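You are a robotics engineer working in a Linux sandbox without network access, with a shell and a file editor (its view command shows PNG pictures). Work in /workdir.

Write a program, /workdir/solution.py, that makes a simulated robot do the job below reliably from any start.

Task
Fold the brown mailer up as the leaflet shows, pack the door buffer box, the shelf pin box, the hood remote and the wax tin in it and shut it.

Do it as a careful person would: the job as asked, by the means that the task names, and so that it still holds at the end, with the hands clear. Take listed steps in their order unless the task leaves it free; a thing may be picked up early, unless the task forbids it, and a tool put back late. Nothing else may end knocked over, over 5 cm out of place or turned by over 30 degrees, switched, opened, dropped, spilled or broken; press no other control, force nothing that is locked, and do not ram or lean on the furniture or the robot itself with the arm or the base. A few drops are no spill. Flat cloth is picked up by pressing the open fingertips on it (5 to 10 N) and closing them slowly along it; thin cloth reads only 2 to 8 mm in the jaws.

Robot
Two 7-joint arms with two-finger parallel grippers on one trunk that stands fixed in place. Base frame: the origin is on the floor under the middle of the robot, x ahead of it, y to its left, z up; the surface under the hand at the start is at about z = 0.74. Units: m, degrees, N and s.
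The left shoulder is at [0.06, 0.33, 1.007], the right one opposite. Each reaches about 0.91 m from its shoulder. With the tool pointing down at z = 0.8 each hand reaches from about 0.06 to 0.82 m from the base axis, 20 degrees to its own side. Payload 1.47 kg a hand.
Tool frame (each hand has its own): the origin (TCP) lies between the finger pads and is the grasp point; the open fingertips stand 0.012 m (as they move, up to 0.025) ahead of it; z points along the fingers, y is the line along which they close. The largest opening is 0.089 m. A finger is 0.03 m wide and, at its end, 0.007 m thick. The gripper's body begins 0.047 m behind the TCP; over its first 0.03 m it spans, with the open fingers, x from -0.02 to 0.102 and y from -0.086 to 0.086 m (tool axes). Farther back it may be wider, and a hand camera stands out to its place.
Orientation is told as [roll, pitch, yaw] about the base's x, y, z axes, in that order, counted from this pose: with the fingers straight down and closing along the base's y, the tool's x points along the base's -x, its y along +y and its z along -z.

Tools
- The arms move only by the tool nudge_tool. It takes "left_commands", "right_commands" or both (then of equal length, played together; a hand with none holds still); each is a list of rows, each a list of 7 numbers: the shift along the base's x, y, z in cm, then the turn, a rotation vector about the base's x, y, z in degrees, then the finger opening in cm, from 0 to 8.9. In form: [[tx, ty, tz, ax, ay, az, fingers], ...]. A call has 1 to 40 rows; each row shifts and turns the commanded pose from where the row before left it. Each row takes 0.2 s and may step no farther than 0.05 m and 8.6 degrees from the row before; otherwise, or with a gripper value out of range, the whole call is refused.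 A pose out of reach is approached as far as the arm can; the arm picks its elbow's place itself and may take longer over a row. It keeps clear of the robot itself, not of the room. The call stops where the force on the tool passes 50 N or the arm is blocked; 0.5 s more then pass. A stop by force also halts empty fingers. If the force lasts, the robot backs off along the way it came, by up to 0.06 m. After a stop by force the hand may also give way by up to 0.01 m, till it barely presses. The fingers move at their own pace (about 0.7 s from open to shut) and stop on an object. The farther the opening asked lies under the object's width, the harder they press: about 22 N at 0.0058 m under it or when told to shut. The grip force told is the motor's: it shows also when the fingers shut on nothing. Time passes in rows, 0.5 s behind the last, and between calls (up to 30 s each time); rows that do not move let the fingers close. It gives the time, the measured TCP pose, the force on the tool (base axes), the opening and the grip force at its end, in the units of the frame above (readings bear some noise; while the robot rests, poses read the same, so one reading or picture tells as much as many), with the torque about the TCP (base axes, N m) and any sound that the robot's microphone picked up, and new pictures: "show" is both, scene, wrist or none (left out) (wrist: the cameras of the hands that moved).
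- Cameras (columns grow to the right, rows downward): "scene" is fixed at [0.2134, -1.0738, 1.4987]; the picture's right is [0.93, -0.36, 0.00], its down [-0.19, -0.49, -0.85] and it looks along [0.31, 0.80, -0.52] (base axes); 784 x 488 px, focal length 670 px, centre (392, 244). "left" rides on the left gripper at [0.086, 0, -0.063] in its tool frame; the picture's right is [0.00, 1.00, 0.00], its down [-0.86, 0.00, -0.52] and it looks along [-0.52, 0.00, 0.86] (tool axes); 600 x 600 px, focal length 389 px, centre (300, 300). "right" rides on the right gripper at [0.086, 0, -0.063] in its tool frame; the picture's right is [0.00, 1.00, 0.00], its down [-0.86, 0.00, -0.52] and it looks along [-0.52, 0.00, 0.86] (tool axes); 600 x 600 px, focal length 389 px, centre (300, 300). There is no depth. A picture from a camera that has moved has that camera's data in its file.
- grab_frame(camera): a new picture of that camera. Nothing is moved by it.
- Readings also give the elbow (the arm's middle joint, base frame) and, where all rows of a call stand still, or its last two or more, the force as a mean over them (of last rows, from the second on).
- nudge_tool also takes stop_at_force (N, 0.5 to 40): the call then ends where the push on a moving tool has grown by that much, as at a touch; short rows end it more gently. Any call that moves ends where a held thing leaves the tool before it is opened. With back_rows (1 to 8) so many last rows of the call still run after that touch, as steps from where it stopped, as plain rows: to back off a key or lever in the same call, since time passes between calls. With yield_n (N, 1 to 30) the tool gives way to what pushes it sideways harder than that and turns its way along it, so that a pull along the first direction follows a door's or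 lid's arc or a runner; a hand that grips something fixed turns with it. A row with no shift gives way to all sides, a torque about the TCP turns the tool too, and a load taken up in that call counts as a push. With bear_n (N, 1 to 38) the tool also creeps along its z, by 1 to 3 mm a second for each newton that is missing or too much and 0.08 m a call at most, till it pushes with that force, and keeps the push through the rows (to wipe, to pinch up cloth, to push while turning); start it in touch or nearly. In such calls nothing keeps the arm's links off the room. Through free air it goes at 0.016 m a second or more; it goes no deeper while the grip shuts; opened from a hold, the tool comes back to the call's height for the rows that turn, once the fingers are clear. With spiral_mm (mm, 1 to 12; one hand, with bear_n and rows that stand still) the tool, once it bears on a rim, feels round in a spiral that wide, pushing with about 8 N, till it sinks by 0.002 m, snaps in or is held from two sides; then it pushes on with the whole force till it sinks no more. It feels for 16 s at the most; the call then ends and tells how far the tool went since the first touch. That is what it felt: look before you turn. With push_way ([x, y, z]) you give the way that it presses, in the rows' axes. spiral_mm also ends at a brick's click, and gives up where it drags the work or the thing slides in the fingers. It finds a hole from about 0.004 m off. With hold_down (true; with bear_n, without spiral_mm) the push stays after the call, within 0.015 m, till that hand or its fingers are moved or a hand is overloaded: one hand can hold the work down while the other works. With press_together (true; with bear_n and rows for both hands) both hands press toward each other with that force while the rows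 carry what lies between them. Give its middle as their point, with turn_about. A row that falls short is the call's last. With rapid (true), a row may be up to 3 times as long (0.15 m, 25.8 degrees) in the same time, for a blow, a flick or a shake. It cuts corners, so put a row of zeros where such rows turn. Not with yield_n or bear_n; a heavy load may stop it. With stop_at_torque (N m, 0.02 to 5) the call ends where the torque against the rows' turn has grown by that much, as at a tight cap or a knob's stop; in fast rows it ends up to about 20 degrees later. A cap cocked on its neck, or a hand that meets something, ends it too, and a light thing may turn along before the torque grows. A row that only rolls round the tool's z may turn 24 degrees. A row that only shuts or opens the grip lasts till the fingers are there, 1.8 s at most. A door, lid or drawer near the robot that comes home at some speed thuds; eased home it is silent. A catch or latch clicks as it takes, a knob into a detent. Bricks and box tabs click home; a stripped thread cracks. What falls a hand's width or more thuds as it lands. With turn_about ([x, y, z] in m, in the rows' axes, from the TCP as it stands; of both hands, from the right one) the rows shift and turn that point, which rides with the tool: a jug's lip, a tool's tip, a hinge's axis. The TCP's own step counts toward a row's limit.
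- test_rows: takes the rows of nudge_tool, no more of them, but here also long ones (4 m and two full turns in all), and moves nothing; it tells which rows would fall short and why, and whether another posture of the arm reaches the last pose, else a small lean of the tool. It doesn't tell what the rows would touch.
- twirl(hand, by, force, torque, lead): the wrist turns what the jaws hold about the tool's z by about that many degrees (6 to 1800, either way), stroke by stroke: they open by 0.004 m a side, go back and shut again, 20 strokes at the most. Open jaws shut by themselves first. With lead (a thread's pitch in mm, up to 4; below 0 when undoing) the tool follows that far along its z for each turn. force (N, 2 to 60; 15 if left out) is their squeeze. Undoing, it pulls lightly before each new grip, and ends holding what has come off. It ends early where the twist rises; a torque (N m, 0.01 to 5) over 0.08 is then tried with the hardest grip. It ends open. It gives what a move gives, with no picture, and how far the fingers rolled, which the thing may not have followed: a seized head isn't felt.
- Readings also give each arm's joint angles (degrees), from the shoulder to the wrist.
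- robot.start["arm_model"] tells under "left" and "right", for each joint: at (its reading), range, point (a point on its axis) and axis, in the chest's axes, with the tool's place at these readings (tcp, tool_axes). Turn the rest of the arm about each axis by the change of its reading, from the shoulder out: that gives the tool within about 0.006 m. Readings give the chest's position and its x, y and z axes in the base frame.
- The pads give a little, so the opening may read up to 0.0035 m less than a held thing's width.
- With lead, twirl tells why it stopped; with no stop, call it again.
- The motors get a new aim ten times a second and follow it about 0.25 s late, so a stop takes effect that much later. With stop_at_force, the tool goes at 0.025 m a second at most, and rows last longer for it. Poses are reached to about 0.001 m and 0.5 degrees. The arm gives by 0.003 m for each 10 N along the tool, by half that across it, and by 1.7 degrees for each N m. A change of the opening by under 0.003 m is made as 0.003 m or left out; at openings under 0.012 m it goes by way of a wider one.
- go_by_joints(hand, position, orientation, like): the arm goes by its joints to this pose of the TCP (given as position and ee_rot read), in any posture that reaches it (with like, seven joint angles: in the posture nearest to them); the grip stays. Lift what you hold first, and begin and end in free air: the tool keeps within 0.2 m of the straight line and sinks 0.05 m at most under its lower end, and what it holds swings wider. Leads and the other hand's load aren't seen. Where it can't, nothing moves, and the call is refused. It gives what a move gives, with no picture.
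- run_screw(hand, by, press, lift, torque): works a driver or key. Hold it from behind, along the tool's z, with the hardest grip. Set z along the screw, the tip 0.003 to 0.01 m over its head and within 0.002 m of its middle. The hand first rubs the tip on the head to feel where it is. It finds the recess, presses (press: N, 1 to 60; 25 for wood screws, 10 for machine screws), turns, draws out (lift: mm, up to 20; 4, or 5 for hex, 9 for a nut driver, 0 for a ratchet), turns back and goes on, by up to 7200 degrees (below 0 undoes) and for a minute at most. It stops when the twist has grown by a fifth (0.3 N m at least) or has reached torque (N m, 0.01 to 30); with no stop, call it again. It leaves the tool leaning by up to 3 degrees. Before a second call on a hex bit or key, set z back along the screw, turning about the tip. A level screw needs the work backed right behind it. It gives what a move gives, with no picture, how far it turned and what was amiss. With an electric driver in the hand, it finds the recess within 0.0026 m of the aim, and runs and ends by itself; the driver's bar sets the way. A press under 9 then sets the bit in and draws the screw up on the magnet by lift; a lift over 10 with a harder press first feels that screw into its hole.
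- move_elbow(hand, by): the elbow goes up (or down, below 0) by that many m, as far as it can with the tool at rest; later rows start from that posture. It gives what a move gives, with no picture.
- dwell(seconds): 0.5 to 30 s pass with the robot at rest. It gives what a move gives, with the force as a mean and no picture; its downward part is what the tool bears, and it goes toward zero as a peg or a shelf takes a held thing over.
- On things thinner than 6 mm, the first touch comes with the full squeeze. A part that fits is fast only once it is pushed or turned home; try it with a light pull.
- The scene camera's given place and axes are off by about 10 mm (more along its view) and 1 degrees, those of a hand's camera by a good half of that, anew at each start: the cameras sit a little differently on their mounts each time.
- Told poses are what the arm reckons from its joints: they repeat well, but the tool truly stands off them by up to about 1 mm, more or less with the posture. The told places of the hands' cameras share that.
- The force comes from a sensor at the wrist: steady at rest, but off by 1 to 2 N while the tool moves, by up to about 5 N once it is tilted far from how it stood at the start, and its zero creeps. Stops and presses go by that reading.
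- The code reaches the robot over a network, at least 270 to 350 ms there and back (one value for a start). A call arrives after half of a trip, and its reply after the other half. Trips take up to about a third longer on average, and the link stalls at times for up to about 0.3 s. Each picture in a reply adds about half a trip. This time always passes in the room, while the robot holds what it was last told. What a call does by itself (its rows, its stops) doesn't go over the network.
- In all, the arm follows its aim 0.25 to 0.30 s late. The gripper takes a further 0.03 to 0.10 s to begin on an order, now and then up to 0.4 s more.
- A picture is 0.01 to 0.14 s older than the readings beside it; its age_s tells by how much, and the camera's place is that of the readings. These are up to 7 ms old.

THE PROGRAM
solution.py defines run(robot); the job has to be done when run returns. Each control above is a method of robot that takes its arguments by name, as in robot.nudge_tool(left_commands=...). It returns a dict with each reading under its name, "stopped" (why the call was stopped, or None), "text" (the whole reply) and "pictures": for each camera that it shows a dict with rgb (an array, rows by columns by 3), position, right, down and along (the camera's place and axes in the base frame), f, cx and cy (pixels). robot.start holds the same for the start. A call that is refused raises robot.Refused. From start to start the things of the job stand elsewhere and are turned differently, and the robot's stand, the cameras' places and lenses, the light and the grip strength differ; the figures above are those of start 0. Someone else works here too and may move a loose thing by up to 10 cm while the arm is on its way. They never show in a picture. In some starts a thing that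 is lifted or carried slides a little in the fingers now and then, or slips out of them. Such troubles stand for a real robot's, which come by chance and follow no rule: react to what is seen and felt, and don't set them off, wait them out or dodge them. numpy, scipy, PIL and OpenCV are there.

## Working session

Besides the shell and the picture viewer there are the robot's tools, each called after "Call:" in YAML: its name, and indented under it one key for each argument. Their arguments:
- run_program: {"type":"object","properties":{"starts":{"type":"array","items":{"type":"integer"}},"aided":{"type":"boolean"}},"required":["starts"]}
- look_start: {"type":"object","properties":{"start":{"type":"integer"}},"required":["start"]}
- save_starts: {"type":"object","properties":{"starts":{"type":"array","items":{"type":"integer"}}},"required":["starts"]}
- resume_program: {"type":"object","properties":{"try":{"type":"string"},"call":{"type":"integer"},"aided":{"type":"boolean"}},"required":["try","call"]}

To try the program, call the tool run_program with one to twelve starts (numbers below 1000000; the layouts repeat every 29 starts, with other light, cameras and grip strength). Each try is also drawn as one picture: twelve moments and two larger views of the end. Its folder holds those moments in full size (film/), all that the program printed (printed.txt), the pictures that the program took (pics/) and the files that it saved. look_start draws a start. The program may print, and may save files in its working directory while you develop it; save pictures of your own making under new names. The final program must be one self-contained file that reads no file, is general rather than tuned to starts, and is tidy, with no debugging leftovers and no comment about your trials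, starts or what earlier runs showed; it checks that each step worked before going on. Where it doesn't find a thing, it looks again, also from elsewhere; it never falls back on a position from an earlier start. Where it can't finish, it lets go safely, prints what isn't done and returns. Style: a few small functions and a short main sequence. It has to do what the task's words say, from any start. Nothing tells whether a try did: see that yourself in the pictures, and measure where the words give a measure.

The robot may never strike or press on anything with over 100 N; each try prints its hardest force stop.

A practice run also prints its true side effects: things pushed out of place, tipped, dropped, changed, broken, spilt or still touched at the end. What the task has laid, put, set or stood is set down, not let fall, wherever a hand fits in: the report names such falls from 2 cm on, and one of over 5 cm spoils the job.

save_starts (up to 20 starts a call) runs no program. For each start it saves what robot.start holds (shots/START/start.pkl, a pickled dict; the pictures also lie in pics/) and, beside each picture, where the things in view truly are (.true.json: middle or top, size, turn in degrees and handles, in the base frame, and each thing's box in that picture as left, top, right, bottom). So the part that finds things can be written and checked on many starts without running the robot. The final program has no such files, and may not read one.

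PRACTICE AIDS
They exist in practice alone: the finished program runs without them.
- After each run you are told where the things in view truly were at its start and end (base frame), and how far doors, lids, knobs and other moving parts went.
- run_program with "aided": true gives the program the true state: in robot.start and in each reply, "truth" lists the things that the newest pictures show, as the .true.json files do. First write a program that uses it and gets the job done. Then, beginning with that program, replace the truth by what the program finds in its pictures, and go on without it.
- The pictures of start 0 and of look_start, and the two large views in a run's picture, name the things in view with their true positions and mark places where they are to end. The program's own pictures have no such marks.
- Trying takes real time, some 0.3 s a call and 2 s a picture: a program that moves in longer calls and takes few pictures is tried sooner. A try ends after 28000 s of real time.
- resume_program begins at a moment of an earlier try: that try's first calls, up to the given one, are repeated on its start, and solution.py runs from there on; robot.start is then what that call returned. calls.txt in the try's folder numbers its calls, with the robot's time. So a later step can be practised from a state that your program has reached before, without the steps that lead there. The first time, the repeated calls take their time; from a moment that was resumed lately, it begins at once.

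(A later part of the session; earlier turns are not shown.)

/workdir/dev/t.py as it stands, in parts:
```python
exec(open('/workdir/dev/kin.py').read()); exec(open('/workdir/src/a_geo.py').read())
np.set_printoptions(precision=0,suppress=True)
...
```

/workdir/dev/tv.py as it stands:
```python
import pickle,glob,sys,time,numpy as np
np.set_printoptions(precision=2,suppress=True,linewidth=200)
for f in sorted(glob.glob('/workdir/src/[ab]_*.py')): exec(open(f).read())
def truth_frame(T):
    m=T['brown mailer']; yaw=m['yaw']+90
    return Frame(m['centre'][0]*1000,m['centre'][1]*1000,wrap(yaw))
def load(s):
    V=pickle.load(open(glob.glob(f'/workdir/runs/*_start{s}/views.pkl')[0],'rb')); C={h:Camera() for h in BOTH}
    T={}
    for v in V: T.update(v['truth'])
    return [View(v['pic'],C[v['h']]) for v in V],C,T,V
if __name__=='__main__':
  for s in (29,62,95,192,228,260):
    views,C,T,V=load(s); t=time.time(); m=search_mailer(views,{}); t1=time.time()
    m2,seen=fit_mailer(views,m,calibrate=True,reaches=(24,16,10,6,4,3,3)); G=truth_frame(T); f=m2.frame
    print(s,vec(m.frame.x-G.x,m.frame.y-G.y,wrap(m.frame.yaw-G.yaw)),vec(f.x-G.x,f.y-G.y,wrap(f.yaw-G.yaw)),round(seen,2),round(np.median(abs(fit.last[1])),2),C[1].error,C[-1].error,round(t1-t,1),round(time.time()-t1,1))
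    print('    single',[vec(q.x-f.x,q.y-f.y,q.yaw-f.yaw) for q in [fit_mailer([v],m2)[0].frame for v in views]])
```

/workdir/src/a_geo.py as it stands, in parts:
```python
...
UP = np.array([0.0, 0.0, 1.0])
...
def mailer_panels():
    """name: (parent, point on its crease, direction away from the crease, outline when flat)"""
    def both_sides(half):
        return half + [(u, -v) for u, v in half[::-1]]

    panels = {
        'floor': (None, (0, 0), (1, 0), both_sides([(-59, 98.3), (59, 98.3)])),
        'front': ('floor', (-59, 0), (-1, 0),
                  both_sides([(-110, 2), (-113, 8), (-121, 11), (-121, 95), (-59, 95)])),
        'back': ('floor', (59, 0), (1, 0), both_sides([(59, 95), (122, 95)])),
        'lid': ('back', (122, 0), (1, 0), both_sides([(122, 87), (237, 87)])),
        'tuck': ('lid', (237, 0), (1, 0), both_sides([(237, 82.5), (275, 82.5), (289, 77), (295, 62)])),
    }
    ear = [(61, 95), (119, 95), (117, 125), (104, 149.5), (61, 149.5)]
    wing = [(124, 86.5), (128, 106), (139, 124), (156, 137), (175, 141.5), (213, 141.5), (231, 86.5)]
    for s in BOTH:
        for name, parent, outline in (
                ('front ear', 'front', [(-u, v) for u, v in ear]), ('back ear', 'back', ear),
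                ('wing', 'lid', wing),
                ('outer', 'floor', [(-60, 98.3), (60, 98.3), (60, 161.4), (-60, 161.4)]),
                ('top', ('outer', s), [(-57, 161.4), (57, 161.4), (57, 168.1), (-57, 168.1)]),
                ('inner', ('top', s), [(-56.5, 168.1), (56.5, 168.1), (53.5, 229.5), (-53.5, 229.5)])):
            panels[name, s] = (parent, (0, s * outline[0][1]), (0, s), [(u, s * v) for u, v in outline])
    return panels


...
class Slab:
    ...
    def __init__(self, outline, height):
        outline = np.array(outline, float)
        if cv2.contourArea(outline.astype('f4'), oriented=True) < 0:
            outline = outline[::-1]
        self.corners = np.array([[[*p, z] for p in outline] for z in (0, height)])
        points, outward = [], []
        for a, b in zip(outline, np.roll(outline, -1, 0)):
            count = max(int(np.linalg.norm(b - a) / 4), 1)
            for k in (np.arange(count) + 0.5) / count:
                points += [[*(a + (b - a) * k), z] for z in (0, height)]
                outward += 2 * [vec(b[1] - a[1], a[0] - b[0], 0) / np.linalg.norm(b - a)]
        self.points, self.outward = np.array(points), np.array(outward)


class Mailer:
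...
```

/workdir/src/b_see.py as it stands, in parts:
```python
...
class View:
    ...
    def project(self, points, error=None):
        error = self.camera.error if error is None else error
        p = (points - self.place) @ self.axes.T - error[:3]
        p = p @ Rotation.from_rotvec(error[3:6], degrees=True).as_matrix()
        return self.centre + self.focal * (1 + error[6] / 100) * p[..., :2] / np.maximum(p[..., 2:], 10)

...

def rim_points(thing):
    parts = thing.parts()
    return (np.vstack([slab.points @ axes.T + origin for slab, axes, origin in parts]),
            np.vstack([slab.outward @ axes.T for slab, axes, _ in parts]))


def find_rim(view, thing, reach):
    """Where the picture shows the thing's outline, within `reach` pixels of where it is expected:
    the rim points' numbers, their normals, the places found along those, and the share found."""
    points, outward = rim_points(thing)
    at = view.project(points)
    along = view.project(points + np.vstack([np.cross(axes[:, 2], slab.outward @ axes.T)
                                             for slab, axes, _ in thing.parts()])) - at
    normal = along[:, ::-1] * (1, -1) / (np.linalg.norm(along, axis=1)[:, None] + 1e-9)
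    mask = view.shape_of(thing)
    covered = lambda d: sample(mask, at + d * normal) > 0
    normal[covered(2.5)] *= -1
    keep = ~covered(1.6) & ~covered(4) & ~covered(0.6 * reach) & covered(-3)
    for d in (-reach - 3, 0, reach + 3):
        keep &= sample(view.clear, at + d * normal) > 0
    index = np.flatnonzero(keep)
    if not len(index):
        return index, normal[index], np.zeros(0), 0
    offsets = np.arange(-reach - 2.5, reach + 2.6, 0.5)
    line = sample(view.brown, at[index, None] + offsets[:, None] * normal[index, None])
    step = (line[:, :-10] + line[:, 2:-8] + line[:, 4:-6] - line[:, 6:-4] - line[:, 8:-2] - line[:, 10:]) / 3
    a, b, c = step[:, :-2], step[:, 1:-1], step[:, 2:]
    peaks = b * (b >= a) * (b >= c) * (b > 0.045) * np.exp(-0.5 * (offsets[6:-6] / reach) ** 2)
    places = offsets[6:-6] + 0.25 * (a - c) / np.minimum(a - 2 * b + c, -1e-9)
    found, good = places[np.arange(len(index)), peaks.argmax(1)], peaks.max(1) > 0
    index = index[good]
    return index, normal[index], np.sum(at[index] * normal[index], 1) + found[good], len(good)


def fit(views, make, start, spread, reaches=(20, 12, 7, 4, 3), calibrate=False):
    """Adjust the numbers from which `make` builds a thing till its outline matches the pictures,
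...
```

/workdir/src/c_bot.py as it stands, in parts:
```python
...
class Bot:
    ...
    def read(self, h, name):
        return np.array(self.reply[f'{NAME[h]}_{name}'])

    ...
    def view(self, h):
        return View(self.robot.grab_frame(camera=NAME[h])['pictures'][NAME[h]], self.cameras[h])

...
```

View /workdir/dev/leaf.png

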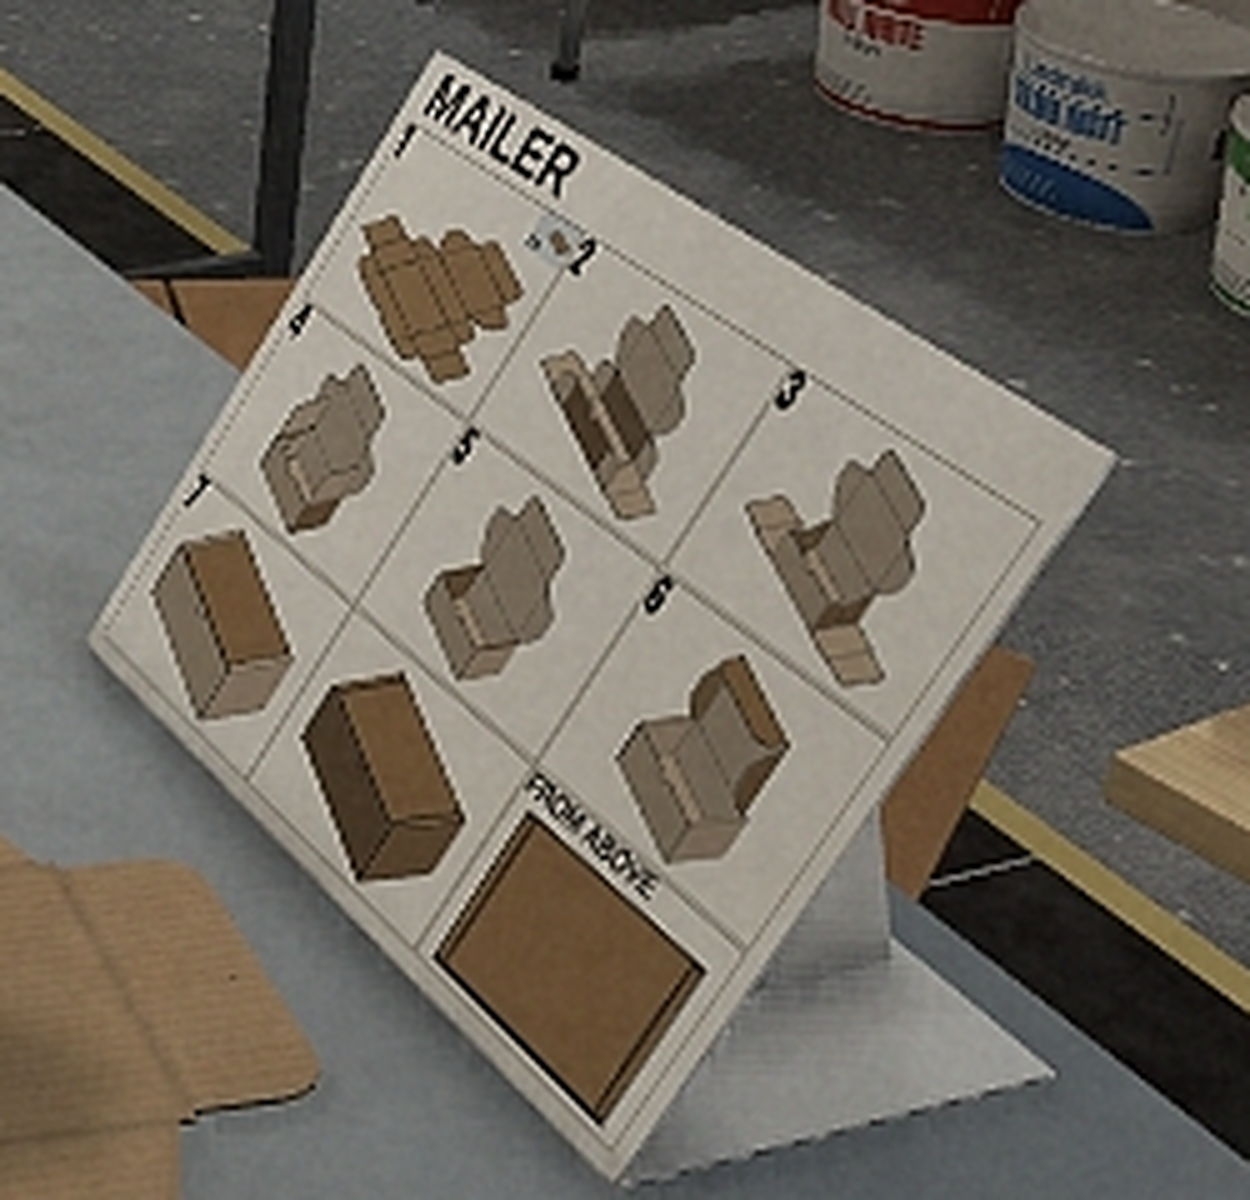

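```bash
cd /workdir; ls runs/029_start9 runs/050_start29; cat dev/tv4.py dev/tv3.py; cat dev/e3.py; cat runs/050_start29/log.txt | head -50
```

```text
runs/029_start9:
calls.txt
film
film.png
pics
printed.txt
solution.py

runs/050_start29:
calls.txt
film
film.png
pics
printed.txt
scene.pkl
solution.py
exec(open('/workdir/dev/tv.py').read().split("if __name__")[0])
from collections import defaultdict
R=defaultdict(list); im=np.full((1000,900,3),255,np.uint8)
for s in (29,62,95,192,228,260):
    views,C,T,V=load(s); G=truth_frame(T); m,seen=fit_mailer(views,Mailer(G),calibrate=True,reaches=(16,10,6,4,3,3))
    pts,out=rim_points(m)
    for w in views:
        idx,nrm,found,n=find_rim(w,m,4); at=w.project(pts[idx]); k=np.sum((w.project(pts[idx]+out[idx])-at)*nrm,1)
        res=(found-np.sum(at*nrm,1))/k; face=np.sum(out[idx]*(w.place-pts[idx]),1)/(w.place[2]-740)
        for i,r,f in zip(idx,res,face):
            p=m.frame.local(pts[i]); R[(round(p[0],1),round(abs(p[1]),1))].append((r,f,p[2]>1))
A=np.array([x for v in R.values() for x in v])
for top in (0,1):
    for lo,hi in ((-3,-1),(-1,-.5),(-.5,-.2),(-.2,.2),(.2,.5),(.5,1),(1,3)):
        a=A[(A[:,2]==top)&(A[:,1]>lo)&(A[:,1]<=hi)]
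        if len(a): print(top,lo,hi,len(a),np.median(a[:,0]).round(2),np.std(a[:,0]).round(2))
im=np.full((760,1400,3),255,np.uint8)
for j,((u,v),r) in enumerate(sorted(R.items())):
    r=np.array(r); r=r[(r[:,2]==1)&(r[:,1]<0.1)]
    if len(r)>3:
        x=np.median(r[:,0]); c=(int(u*3+440),int(730-v*3)); cv2.circle(im,c,2,(0,0,255) if x>.5 else (255,0,0) if x<-.5 else (0,160,0),-1)
        if j%2==0: cv2.putText(im,f'{x:.1f}',(c[0]+3,c[1]-4),0,0.35,(0,0,0))
cv2.imwrite('dev/v.png',im)
exec(open('/workdir/dev/tv.py').read().split("if __name__")[0])
acc={n:[] for n in KINDS}
for s in (29,62,95,192,228,260):
    views,C,T,V=load(s); m=search_mailer(views,{}); m,seen=fit_mailer(views,m,calibrate=True,reaches=(24,16,10,6,4,3,3))
    for n in KINDS:
        c=np.array(T[n]['centre'])*1000; ch=Chart((-55,-45),(55,45),0.25); ch.points=Frame(c[0],c[1],T[n]['yaw']+90*(n=='hood remote')).world(ch.points-UP*TABLE)
        for w,v in zip(views,V):
            if w.from_above(w.clear,ch,17).min()>0 and np.linalg.norm(w.place-c)<520:
                im=np.log(w.from_above(v['pic']['rgb']*w.camera.gain+13,ch,KINDS[n].height)); acc[n].append(im-np.median(np.r_[im[:20].reshape(-1,3),im[-20:].reshape(-1,3)],0))
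out=[]
for n in KINDS:
    a=np.median(acc[n],0); im=np.clip(np.exp(a)*130,0,255).astype('u1'); print(n,len(acc[n]))
    for p in ((0,14),(25,0),(-25,0)): print('  ',p,a[180+4*p[1]-3:180+4*p[1]+4,220+4*p[0]-3:220+4*p[0]+4].mean((0,1)))
    im[::40,:8]=255; im[:8,20::40]=255
    out.append(im)
cv2.imwrite('dev/v.png',np.hstack(out)[...,::-1])
def run(robot):
    b=Bot(robot); F=Frame([0.587,0.003],-3.3)
    def fw(t): print(t,angles(robot.grab_frame(camera='right')['truth']).get('front wall'),(F.R.T@b.force('right')).round(1))
    p=b.cmd['right'][0].copy()
    b.mv('right',p+F.R@[-0.04,0,0.0],step=0.005)
    R=F.T(90,10,-10)
    def at(a):
        r=np.radians(a)
        if a<80: return tip(F.P(-59-62*np.cos(r)-7,-60,max(45*np.sin(r)-8,8)),R)
        return tip(F.P(-59-48*np.cos(r)-8,-60,48*np.sin(r)),R)
    b.mv('right',F.P(-150,-60,80),R,0.0); b.mv('right',at(10)-F.R@[0.01,0,0])
    for A in (45,75,90,105,120,135):
        b.go(right=[(at(a),R,None) for a in range(15,A+1,5)]); fw(A)
        b.go(right=[(at(a),R,None) for a in range(A,9,-5)]); fw('rel')cat: runs/050_start29/log.txt: No such file or directory
```

```bash
cd /workdir; for r in 026 027 028 029 030; do echo "== $r"; awk '/^def run/,0' runs/${r}_start9/solution.py; cat runs/${r}_start9/printed.txt | head -50 | cut -c1-220; done; cat dev/tv.py
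```

```text
== 026
def run(robot):
    b=Bot(robot); F=Frame(517,0,-0.5); AH=att(0,40,80)
    s0=front_push(F,[0],-48,10)[0]
    b.go({1:[F.pose((28,-22,60),AH)],-1:[at_z(F.pose((-130,-130,0),att(-90)),60)]}); b.rep(F,'pre',q=True)
    hold(b,1,F,(28,-22,3),AH,0,24); b.rep(F,'held',q=True)
    b.mv(-1,at_z(s0,60),s0); b.rep(F,'front',q=True)
    for a0,a1 in ((0,2),(4,12),(15,25),(28,75),(78,110),(112,138)):
        b.mv(-1,*front_push(F,span(a0,a1,3),-48),step=4); b.rep(F,a1); b.ang((-1,),only=('fw',))
    b.rep(F,'end',q=True)
    b.mv(-1,*front_push(F,span(130,70,10),-48,5)); b.mv(-1,b.shifted(-1,(-20,-60,60))); A=b.ang((1,-1))
    unhold(b,(1,),60); A=b.ang((1,-1))
pre |l [ 29.  -22.3  60.1] F[ 0.3  0.6 -0.3] w0 q[  0  34  27 108  40  39 -10] |r [-129.7 -130.2   35.1] F[ 0.  -0.1  0. ] w0 q[ 36   2  -4 146   0  32 122]
held |l [ 29.3 -22.1   5.2] F[ 2.1 -1.3 24.4] w0 q[  0  42  29 108  42  33 -16] |r [-130.  -130.1   35.2] F[0.1 0.  0.1] w0 q[ 36   2  -4 146   0  32 122]
front |l [ 29.3 -22.1   5.2] F[ 1.6 -1.2 24.9] w0 q[  0  42  29 108  42  33 -16] |r [-137.9  -48.   -10.9] F[0.  0.  0.3] w0 q[ 43  15  -1 141 -10  21 141]
2 |l [ 30.9 -21.5   5.4] F[ 3.7 -1.7 23.4] w0 |r [-132.   -48.9  -12.2] F[-13.6  -1.2   1.6] w0
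 fw=-2 (F(518.0,0.0,0.0), 0, 0.742)
12 |l [ 31.7 -20.4   5.2] F[ 4.9 -1.2 22.8] w0 |r [-129.6  -49.3   -3.2] F[-11.8  -1.4  -1.1] w0
 fw=8 (F(520.0,0.0,0.6), 0, 0.741)
25 |l [ 31.7 -20.3   5.2] F[ 4.8 -1.  22.7] w0 |r [-126.8  -49.1    9.6] F[-12.9  -2.7  -0.2] w0
 fw=19 (F(520.0,0.0,0.6), 0, 0.741)
75 |l [ 31.8 -20.3   5.2] F[ 4.5 -0.8 23.2] w0 |r [-83.2 -45.7  45.6] F[-3.4  0.8 -0.1] w0
 fw=75 (F(520.0,0.0,0.6), 0, 0.741)
110 |l [ 31.8 -20.3   5.2] F[ 4.4 -0.8 23.3] w0 |r [-53.  -47.2  47.8] F[-3.2  0.3  0.2] w0
 fw=104 (F(520.0,0.0,0.6), 0, 0.741)
138 |l [ 31.7 -20.3   5.2] F[ 4.6 -0.9 23.2] w0 |r [-31.1 -46.6  38.1] F[-3.5  1.1  2. ] w0
 fw=130 (F(520.0,0.0,0.6), 0, 0.741)
end |l [ 31.7 -20.3   5.2] F[ 4.6 -0.9 23.2] w0 q[  0  42  28 107  42  32 -16] |r [-31.1 -46.6  38.1] F[-3.5  1.1  2. ] w0 q[ 30  15   4 137   7  10 117]
 fw=68 (F(520.0,0.0,0.6), 0, 0.741)
OFF left 18.6 1.7 [ -0.7  34.8  27.8 109.1  40.9  38.  -11.4]
  unhold again [array([ -6.4,   4.5, -16.9])]
 fw=68 (F(514.0,3.0,0.6), 0, 0.742)
== 027
def run(robot):
    b=Bot(robot); F=Frame(514,3,0.6); A1=att(90,12,90); n=azi(-18); AW=leaning(-108,6*n+18*azi(-108))
    b.go({1:[at_z(b.cmd[1],130),F.pose((-8,50,100),A1,56),F.pose((-8,50,30),A1,56)],-1:[at_z(b.cmd[-1],130),F.pose((230,-119,100),AW,60,n),F.pose((230,-119,40),AW,60,n)]})
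    hold(b,1,F,(-8,50,6),A1,56,24); b.ang((1,-1))
    a=pry(b,-1,F,(221.5,-117),162.5,azi(0),n,AW,6,(10,25,40,52)); A=b.ang((1,-1))
    if a<42: return
    b.mv(-1,*back_push(F,[35,20,8],10)); b.rep(F,'down',q=True); b.ang((-1,),only=('bw','l','rlwi','tf'))
    for a0,a1 in ((8,12),(14,30),(32,82)):
        b.mv(-1,*back_push(F,span(a0,a1,3)),step=12); b.rep(F,a1,q=True); b.ang((-1,),only=('bw','l','rlwi','tf'))
    b.mv(-1,*back_push(F,span(75,30,8)),step=25); A=b.ang((1,-1))
    if A['bw']<20: return
    unhold(b,(1,)); flap_hold(b,1,F); b.rep(F,'flap',q=True); b.ang((1,-1))
    for a0,a1 in ((35,90),(95,130),(133,145)):
        b.mv(-1,*back_push(F,span(a0,a1,5))); b.rep(F,a1,q=True); b.ang((1,),only=('bw','l','rlwi','tf','fw'))
    b.mv(-1,*back_push(F,span(140,60,8)),step=25); b.ang((1,-1))
 fw=68 (F(514.0,3.0,0.0), 0, 0.741)
catch 2 [-8.2  2.7 -0.5] [ 6.5 -2.1  1.2] [-4.6 -1.3  0.4]
 pry 10 8.7 [ 5.1 -3.  -1.2]
 pry 25 8.8 [ 4.6 -2.2 -2. ]
 pry 40 9.5 [ 4.4 -2.6 -2. ]
 pry 52 10.2 [ 5.4 -2.3 -2.1]
 bw=10 fw=68 l=-2 (F(513.0,3.0,0.0), 0, 0.741)
down |l [-8.2 50.7  5.2] F[-3.5  0.2 24.6] w59 q[ 24  25   6 123  17  27 104] |r [ 198.1 -106.9   17.9] F[-0.3  0.  -0.2] w76 q[13 64 -2 51 24 70 92]
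 bw=9 l=-2 rlwi=-2 tf=0 (F(513.0,3.0,0.0), 0, 0.741)
12 |l [-8.2 50.7  5.1] F[-3.4  0.  24.2] w59 q[ 24  25   6 123  17  27 104] |r [ 184.9 -107.2   29.8] F[ 3.7 -0.2  0.1] w77 q[14 58 -2 60 24 67 91]
 bw=12 l=-2 rlwi=-1 tf=0 (F(513.0,3.0,0.0), 0, 0.741)
30 |l [-8.2 50.7  5.1] F[-3.4  0.3 24.3] w59 q[ 24  25   6 123  17  27 104] |r [ 167.1 -106.8   73. ] F[ 4.9 -0.5  1.6] w78 q[15 44 -2 79 26 57 89]
 bw=26 l=4 rlwi=0 tf=0 (F(513.0,3.0,0.0), 0, 0.741)
82 |l [-8.2 50.7  5.1] F[-3.5  0.2 24.6] w59 q[ 24  25   6 123  17  27 104] |r [  46.1 -105.7  148.6] F[0.9 0.4 0.1] w76 q[ 22  15  -3 110  21  51  95]
 bw=75 l=10 rlwi=0 tf=0 (F(513.0,3.0,0.0), 0, 0.741)
 bw=33 fw=68 l=1 (F(513.0,3.0,0.0), 0, 0.741)
  > stopped in row 5 (left hand): the held thing left the tool; the commanded pose is now the measured one
eased |l [506.2  53.6   6.1] F[0.  0.2 0.1] w55
flap |l [ -0.6 202.6   4.8] F[-1.1 -2.8 24.3] w80 q[ 13  20   0 132  25  27  81] |r [ 164.  -106.3   68.6] F[-0.4 -0.4 -0.2] w76 q[15 44 -2 79 26 57 89]
 bw=33 l=1 (F(513.0,3.0,0.0), 0, 0.742)
90 |l [ -0.6 202.6   4.8] F[-0.5 -2.9 23.5] w80 q[ 13  20   0 132  25  27  81] |r [  22.1 -106.3  149.9] F[ 0.9 -0.2  0.5] w76 q[ 23  11  -3 116  20  50  97]
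 l=7 rlwi=0 tf=0 (F(513.0,3.0,0.0), 0, 0.742)
130 |l [ -0.7 202.6   4.8] F[-1.3 -2.7 24.5] w80 q[ 13  20   0 132  25  27  81] |r [ -70.7 -107.   114.2] F[ 0.9  0.2 -0.1] w76 q[ 28   1   0 135  11  41 109]
 l=7 rlwi=5 tf=0 (F(512.0,3.0,-0.3), 0, 0.742)
145 |l [ -0.7 202.6   4.8] F[-1.4 -2.5 24.5] w80 q[ 13  20   0 132  25  27  81] |r [ -96.4 -106.9   86.4] F[ 1.2 -1.1  1.1] w77 q[ 29   0   1 141  12  36 110]
 fw=68 l=11 rlwi=6 tf=0 (F(512.0,3.0,0.0), 0, 0.742)
 bw=69 l=1 lbe=-1 rbe=-1 rlwi=2 (F(512.0,3.0,0.0), 0, 0.742)
== 028
def run(robot):
    b=Bot(robot); F=Frame(512,3,0); s=-1
    b.mv(s,b.shifted(s,(0,s*80,0)))
    p0=ear_push(F,s,1,[-25],69)[0]
    b.mv(s,(p0[0]+F.R@[10,s*70,60],p0[1],0),p0); b.rep(F,'be0',q=True)
    for a0,a1 in ((-20,45),(50,90),(95,140),(143,160)):
        b.mv(s,*ear_push(F,s,1,span(a0,a1,5),69)); b.rep(F,a1,q=True); b.ang((s,1),only=('bw','rbe','rlwi','l'))
    b.mv(s,*ear_push(F,s,1,span(150,70,8),69)); b.mv(s,b.shifted(s,(0,s*40,60)));  b.ang((1,-1))
    p0=ear_push(F,s,-1,[-25],68)[0]
    b.mv(s,at_z(b.cmd[s],130),at_z(p0,130),p0); b.rep(F,'fe0',q=True)
    for a0,a1 in ((-20,45),(50,90),(95,140),(143,160)):
        b.mv(s,*ear_push(F,s,-1,span(a0,a1,5),68)); b.rep(F,a1,q=True); b.ang((s,1),only=('fw','rfe','rbe'))
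    b.mv(s,*ear_push(F,s,-1,span(150,70,8),68)); b.mv(s,b.shifted(s,(0,s*20,100)));  b.ang((1,-1))
be0 |l [ -0.9 202.8   4.8] F[-1.5 -2.7 24.4] w80 q[ 13  20   0 132  25  27  81] |r [  94.  -125.4    8.6] F[-0.4  0.1 -0.4] w0 q[ -9  40  18 106  51  45 -36]
45 |l [ -0.9 202.9   4.8] F[-1.6 -2.6 24.3] w80 q[ 13  20   0 132  25  27  81] |r [  50.9 -137.1   22.7] F[ 0.2 -1.3 -0.3] w0 q[-10  25  24 127  78  25 -31]
 rbe=41 rlwi=2 (F(512.0,3.0,-0.5), 0, 0.742)
90 |l [ -0.9 202.9   4.8] F[-1.6 -2.5 24.3] w80 q[ 13  20   0 132  25  27  81] |r [  26.8 -111.1   29.5] F[-0.1 -0.9 -0.6] w0 q[ 18  19   7 132  48  13  64]
 rbe=89 rlwi=2 (F(512.0,3.0,-0.5), 0, 0.742)
140 |l [ -0.9 202.9   4.8] F[-1.6 -2.7 24.5] w80 q[ 13  20   0 132  25  27  81] |r [ 29.4 -74.7  28.7] F[-0.6 -0.3 -0.2] w0 q[ 58  25 -28 125   7  20 118]
 bw=62 rbe=137 rlwi=2 (F(512.0,3.0,-0.6), 0, 0.742)
160 |l [ -0.9 202.9   4.8] F[-1.7 -2.4 24.2] w80 q[ 13  20   0 132  25  27  81] |r [ 41.4 -61.2  23.6] F[-1.   0.  -0.4] w0 q[ 61  28 -30 125   6  13 122]
 bw=60 l=1 rbe=156 rlwi=2 (F(512.0,3.0,-0.6), 0, 0.742)
 lbe=-1 rbe=85 rlwi=2 (F(512.0,3.0,-0.5), 0, 0.742)
fe0 |l [ -0.2 205.3   4.3] F[-1.2  0.7 24.2] w80 q[ 13  20   0 132  25  27  81] |r [ -93.1 -122.     2.8] F[-3.  -2.2  6.8] w0 q[  2  14  28 140 -14  28  41]
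45 |l [ -0.2 205.3   4.3] F[-1.2  0.6 23.9] w80 q[ 13  20   0 132  25  27  81] |r [ -49.  -132.3   15.9] F[-0.3  0.  -0.4] w0 q[ -7  18  33 132 -18  33  -5]
 fw=21 rbe=85 rfe=-1 (F(524.0,6.0,2.6), 0, 0.742)
90 |l [ -0.2 205.3   4.3] F[-1.3  0.6 23.9] w80 q[ 13  20   0 132  25  27  81] |r [ -33.  -111.2   21.3] F[-0.4  0.  -0.4] w0 q[-14  24  42 127 -26  38 -43]
 fw=21 rbe=85 rfe=-1 (F(524.0,6.0,2.4), 0, 0.742)
140 |l [ -0.3 205.2   4.3] F[-1.2  0.4 23.9] w80 q[ 13  20   0 132  25  27  81] |r [-30.  -77.6  22.5] F[-0.2  0.  -0.3] w0 q[-17  31  49 121 -35  43 -84]
 fw=21 rbe=85 rfe=-1 (F(524.0,6.0,2.4), 0, 0.742)
160 |l [ -0.3 205.2   4.3] F[-1.2  0.6 23.8] w80 q[ 13  20   0 132  25  27  81] |r [-36.6 -64.4  19.7] F[-0.3  0.1 -0.6] w0 q[ -18   33   52  121  -39   44 -100]
 fw=21 rbe=85 rfe=-1 (F(524.0,6.0,2.3), 0, 0.742)
 lbe=-1 rbe=85 rfe=-1 (F(524.0,6.0,2.4), 0, 0.742)
== 029
def run(robot):
    b=Bot(robot); F=Frame(512,3,0); s=-1
    b.mv(s,b.shifted(s,(0,s*100,0)))
    ears(b,F,-1,69,68)
    unhold(b,(1,),100); flap_hold(b,-1,F); b.rep(F,'flap',q=True)
    ears(b,F,1,69,68)
    unhold(b,(-1,),100); b.ang((1,-1,'scene'))
be0 |r [  98.  -128.1   11.5] F[-0.5  0.2 -0.4] w0 q[ -9  40  17 105  51  46 -36]
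be |r [ 42.7 -60.5  23.5] F[-0.7  0.   0. ] w0 q[ 62  28 -30 125   6  13 122]
fe0 |r [-110.7 -132.9   25.7] F[-0.3  0.2 -0.2] w0 q[  3   6  27 144  -6  30  35]
fe |r [-39.3 -64.2  25.6] F[ 0.5  0.  -0.3] w0 q[ -14   30   49  122  -34   42 -105]
 lbe=-1 rbe=82 rfe=82 (F(512.0,3.0,-0.5), 0, 0.742)
eased |l [511.7 206.4   5.9] F[0.  0.  0.3] w79
flap |l [ -1.3 202.7 104.7] F[-0.1 -0.2 -0.8] w79 q[ 14   7  -3 129  18  43  88] |r [  -0.7 -203.1    5.2] F[-2.7  2.3 24.4] w80 q[ -9  21  22 132   9  25  93]
be0 |l [ 97.8 127.5  11.3] F[ 0.4  0.5 -0.7] w0 q[ -5  39  12 104  54  48 -37]
be |l [43.1 59.9 23.6] F[-0.9  0.3 -0.2] w0 q[ 63  28 -31 126   9  12 119]
fe0 |l [-110.2  132.4   25. ] F[-0.1 -0.3 -0.1] w0 q[  6   6  23 145  -5  30  33]
fe |l [-38.   63.5  25. ] F[0.6 0.5 0.3] w0 q[ -11   28   45  122  -30   41 -108]
 lbe=82 lfe=81 rbe=82 rfe=82 (F(511.0,3.0,-0.3), 0, 0.741)
  > stopped in row 5 (right hand): the held thing left the tool; the commanded pose is now the measured one
eased |r [ 511.5 -201.7    9.3] F[-0.6  0.1 -0.3] w86
 lbe=82 lfe=81 rbe=82 rfe=82 rlwi=1 (F(511.0,3.0,-0.5), 0, 0.741)
== 030
def run(robot):
    b=Bot(robot); F=Frame(511,3,-0.5); s=-1; AH=att(-s*90,23,-s*90); n=azi(s*90); AP=att(180,6,s*90); only=('row','rwt','riw','fw','bw','rfe','rbe')
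    b.mv(s,*[(None,F.R@att(s*a),60) for a in (60,0,-90,-180)],turn=8); b.rep(F,'turned',q=True)
    b.go({-s:[F.pose((-3,-s*45,110),AH,40),F.pose((-3,-s*45,30),AH,40)],s:[F.pose((0,s*240,40),AP,60,n)]})
    hold(b,-s,F,(-3,-s*45,6),AH,40,24); b.rep(F,'held',q=True); b.ang((1,-1))
    a=pry(b,s,F,(0,s*228.5),130.2,n,n,AP,4.5,(10,25,40,55)); b.rep(F,'pried',q=True); A=b.ang((1,-1))
    if a<42: return
    p0=side_push(F,s,[15],12)[0]
    b.mv(s,at_z(p0,b.cmd[s][0][2]-TABLE),p0)
    for a0,a1 in ((15,50),(53,90),(95,135),(138,180)):
        b.mv(s,*side_push(F,s,span(a0,a1,4)),step=12); b.rep(F,a1,q=True); b.ang((1,-1),only=only)
    for a0,a1 in ((0,20),(23,45),(48,70),(73,90)):
        b.mv(s,*side_roll(F,s,span(a0,a1,4)),step=12); b.rep(F,a1,q=True); b.ang((1,-1),only=only)
    b.mv(s,(None,None,4),(None,None,4)); b.rep(F,'squeezed'); b.ang((1,-1),only=only)
    b.mv(s,(None,None,30)); b.mv(s,b.shifted(s,(0,0,100))); b.ang((1,-1,'scene'))
turned |l [-54.4 141.1 114.9] F[ 0.  -0.4 -0.5] w0 q[ -7   1  32 131  -1  48 -44] |r [   1.  -206.3  100. ] F[-0.4 -0.  -0.4] w60 q[ -32   12   48  126  -12   47 -155]
held |l [-3.  44.5  8. ] F[-1.  -3.2 24.1] w42 q[  4  26  24 125  28  23  88] |r [  -0.4 -210.    43.3] F[-0.7  0.3 -0.5] w60 q[ -32   19   46  130  -14   36 -157]
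 bw=59 fw=59 lbe=82 lfe=81 rfe=82 (F(511.0,3.0,-0.6), 0, 0.741)
catch 1 [-0.   4.7 -0.7] [-1.1 -6.4  2.7] [1.2 0.5 0.4]
 pry 10 4.7 [-0.2 -5.2 -0.9]
 pry 25 4.2 [-0.3 -2.7 -1.3]
 pry 40 5.5 [-0.7  0.3 -0.2]
pried |l [-3.1 44.9  8. ] F[-1.6 -2.4 24.7] w42 q[  4  26  24 125  28  23  88] |r [  -0.1 -163.9   83.1] F[-0.7  0.1 -0.3] w60 q[ -30   16   49  126  -10   42 -154]
 bw=59 fw=59 lbe=82 lfe=81 rbe=82 rfe=82 riw=-1 row=1 rwt=-1 (F(511.0,3.0,-0.6), 0, 0.741)
import pickle,glob,sys,time,numpy as np
np.set_printoptions(precision=2,suppress=True,linewidth=200)
for f in sorted(glob.glob('/workdir/src/[ab]_*.py')): exec(open(f).read())
def truth_frame(T):
    m=T['brown mailer']; yaw=m['yaw']+90
    return Frame(m['centre'][0]*1000,m['centre'][1]*1000,wrap(yaw))
def load(s):
    V=pickle.load(open(glob.glob(f'/workdir/runs/*_start{s}/views.pkl')[0],'rb')); C={h:Camera() for h in BOTH}
    T={}
    for v in V: T.update(v['truth'])
    return [View(v['pic'],C[v['h']]) for v in V],C,T,V
if __name__=='__main__':
  for s in (29,62,95,192,228,260):
    views,C,T,V=load(s); t=time.time(); m=search_mailer(views,{}); t1=time.time()
    m2,seen=fit_mailer(views,m,calibrate=True,reaches=(24,16,10,6,4,3,3)); G=truth_frame(T); f=m2.frame
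    print(s,vec(m.frame.x-G.x,m.frame.y-G.y,wrap(m.frame.yaw-G.yaw)),vec(f.x-G.x,f.y-G.y,wrap(f.yaw-G.yaw)),round(seen,2),round(np.median(abs(fit.last[1])),2),C[1].error,C[-1].error,round(t1-t,1),round(time.time()-t1,1))
    print('    single',[vec(q.x-f.x,q.y-f.y,q.yaw-f.yaw) for q in [fit_mailer([v],m2)[0].frame for v in views]])
```

```bash
cd /workdir
python3 - <<'E'
import re
p='src/a_geo.py'; s=open(p).read()
s=s.replace("(237, 82.5), (275, 82.5), (289, 77), (295, 62)","(237, 82.5), (275, 82.5), (288.5, 76.5), (294.3, 62)")
s=s.replace("wing = [(124, 86.5), (128, 106), (139, 124), (156, 137), (175, 141.5), (213, 141.5), (231, 86.5)]","wing = [(125, 86.5), (132, 104), (144, 120), (159, 133), (178, 141), (212, 141), (230, 86.5)]")
s=s.replace("ear = [(61, 95), (119, 95), (117, 125), (104, 149.5), (61, 149.5)]","ear = [(61, 95), (119.5, 95), (117.5, 125), (104.5, 149.5), (61, 149.5)]")
s=s.replace("(53.5, 229.5), (-53.5, 229.5)","(53.5, 230), (-53.5, 230)")
s=s.replace("""        self.points, self.outward = np.array(points), np.array(outward)
""","""        self.points, self.outward = np.array(points), np.array(outward)
        self.faces = np.outer(np.sign(self.points[:, 2] - height / 2), UP)
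""")
open(p,'w').write(s)
p='src/b_see.py'; s=open(p).read()
s=s.replace('''def rim_points(thing):
    parts = thing.parts()
    return (np.vstack([slab.points @ axes.T + origin for slab, axes, origin in parts]),
            np.vstack([slab.outward @ axes.T for slab, axes, _ in parts]))
''','''def rim_points(thing):
    """The points on the thing's rims, and the normals of the two surfaces that meet at each."""
    return [np.vstack(each) for each in zip(*[
        (slab.points @ axes.T + origin, slab.outward @ axes.T, slab.faces @ axes.T)
        for slab, axes, origin in thing.parts()])]
''')
s=s.replace('''    points, outward = rim_points(thing)
    at = view.project(points)
    along = view.project(points + np.vstack([np.cross(axes[:, 2], slab.outward @ axes.T)
                                             for slab, axes, _ in thing.parts()])) - at
''','''    points, outward, faces = rim_points(thing)
    at, sight = view.project(points), view.place - points
    along = view.project(points + np.cross(faces, outward)) - at
''')
s=s.replace('''    keep = ~covered(1.6) & ~covered(4) & ~covered(0.6 * reach) & covered(-3)
''','''    keep = np.sum(outward * sight, 1) * np.sum(faces * sight, 1) < 0
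    keep &= ~covered(2) & ~covered(4) & ~covered(0.6 * reach) & covered(-3)
''')
open(p,'w').write(s)
s=open('dev/tv4.py').read().replace("pts,out=rim_points(m)","pts,out,_=rim_points(m)").replace("r=r[(r[:,2]==1)&(r[:,1]<0.1)]","pass")
open('dev/tv4.py','w').write(s)
s=open('dev/tv.py').read().replace("round(np.median(abs(fit.last[1])),2),","")
open('dev/tv.py','w').write(s)
E
python3 dev/tv4.py; python3 dev/tv.py
```

```text
0 -0.2 0.2 1322 0.22 0.88
0 0.2 0.5 1430 0.08 0.8
0 0.5 1 348 0.11 0.83
1 -3 -1 969 -0.07 1.19
1 -1 -0.5 3019 0.12 1.18
1 -0.5 -0.2 1740 0.16 1.02
1 -0.2 0.2 1207 0.32 0.86
29 [-2. -4.  1.] [-1.03  0.29 -0.5 ] 0.96 [-2.01  1.63 -0.29  0.47 -0.29 -0.12  0.06] [-5.32 -1.99  5.93 -0.51 -0.5  -0.18  0.02] 0.3 0.2
    single [array([-0.19,  0.35, -0.11]), array([-0.07, -0.51,  0.13]), array([-0.12,  0.3 , -0.05]), array([ 0.06, -0.17, -0.04]), array([ 0.08, -0.03,  0.03]), array([-0.02,  0.31, -0.07])]
62 [2. 1. 1.] [-0.47 -0.27  0.43] 0.92 [ 3.97 -1.29  2.75  0.24 -0.29 -0.22 -0.2 ] [-1.74  4.32  2.27  0.42  0.35 -0.66 -0.15] 0.3 0.2
    single [array([0.39, 0.62, 0.01]), array([ 0.11, -0.27, -0.01]), array([-0.05,  0.01, -0.02]), array([-0.25, -0.67, -0.13]), array([-0.06,  0.15, -0.05]), array([-0.12, -0.39,  0.05])]
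95 [-4. -3.  1.] [-0.64 -0.92  0.21] 0.9 [-0.09 -4.21 -0.58 -0.01 -0.03 -0.17 -0.65] [ 0.56 -0.4  -8.81 -0.09 -0.89  0.01 -0.92] 0.3 0.2
    single [array([-0.12,  0.42, -0.14]), array([-0.42, -0.15,  0.18]), array([0.02, 0.66, 0.11]), array([-0.43, -0.17, -0.05]), array([ 0.17,  0.02, -0.01]), array([ 0.2 , -0.17, -0.  ])]
192 [-2.  1. -2.] [-1.21  0.57 -0.39] 0.96 [ 8.2  -4.14  2.18 -0.2  -0.29 -0.13 -0.52] [ 5.09  2.52  1.76  0.11 -0.09 -0.28 -0.05] 0.3 0.2
    single [array([ 0.19,  0.14, -0.04]), array([-0.14, -0.43,  0.12]), array([-0.07,  0.44, -0.04]), array([-0.14, -0.02,  0.02]), array([ 0.03,  0.23, -0.01]), array([-0.05, -0.21,  0.02])]
228 [-4. -4. -2.] [-0.56  0.48 -0.29] 0.97 [ 2.97 -3.69 -0.81 -0.19  0.96 -0.28  0.04] [-0.5   5.27  9.62 -0.19 -0.18 -0.24  1.28] 0.3 0.2
    single [array([-0.07, -0.16,  0.01]), array([ 0.07, -0.3 , -0.11]), array([ 0.22, -0.09,  0.03]), array([0.23, 0.43, 0.02]), array([-0.02, -0.19,  0.03]), array([-0.16,  0.47, -0.05])]
260 [-3.  1.  1.] [-0.26  0.23 -0.02] 0.91 [-0.53  1.05 -0.4   0.05  0.07 -0.15 -0.32] [-1.92  4.25  0.2   0.14 -0.51  0.58 -0.47] 0.3 0.2
    single [array([-0.1 ,  0.65, -0.2 ]), array([-0.08, -0.67,  0.18]), array([-0.24,  0.89, -0.07]), array([-0.05,  0.02, -0.05]), array([ 0.26,  0.24, -0.04]), array([-0.17, -0.26,  0.06])]
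```

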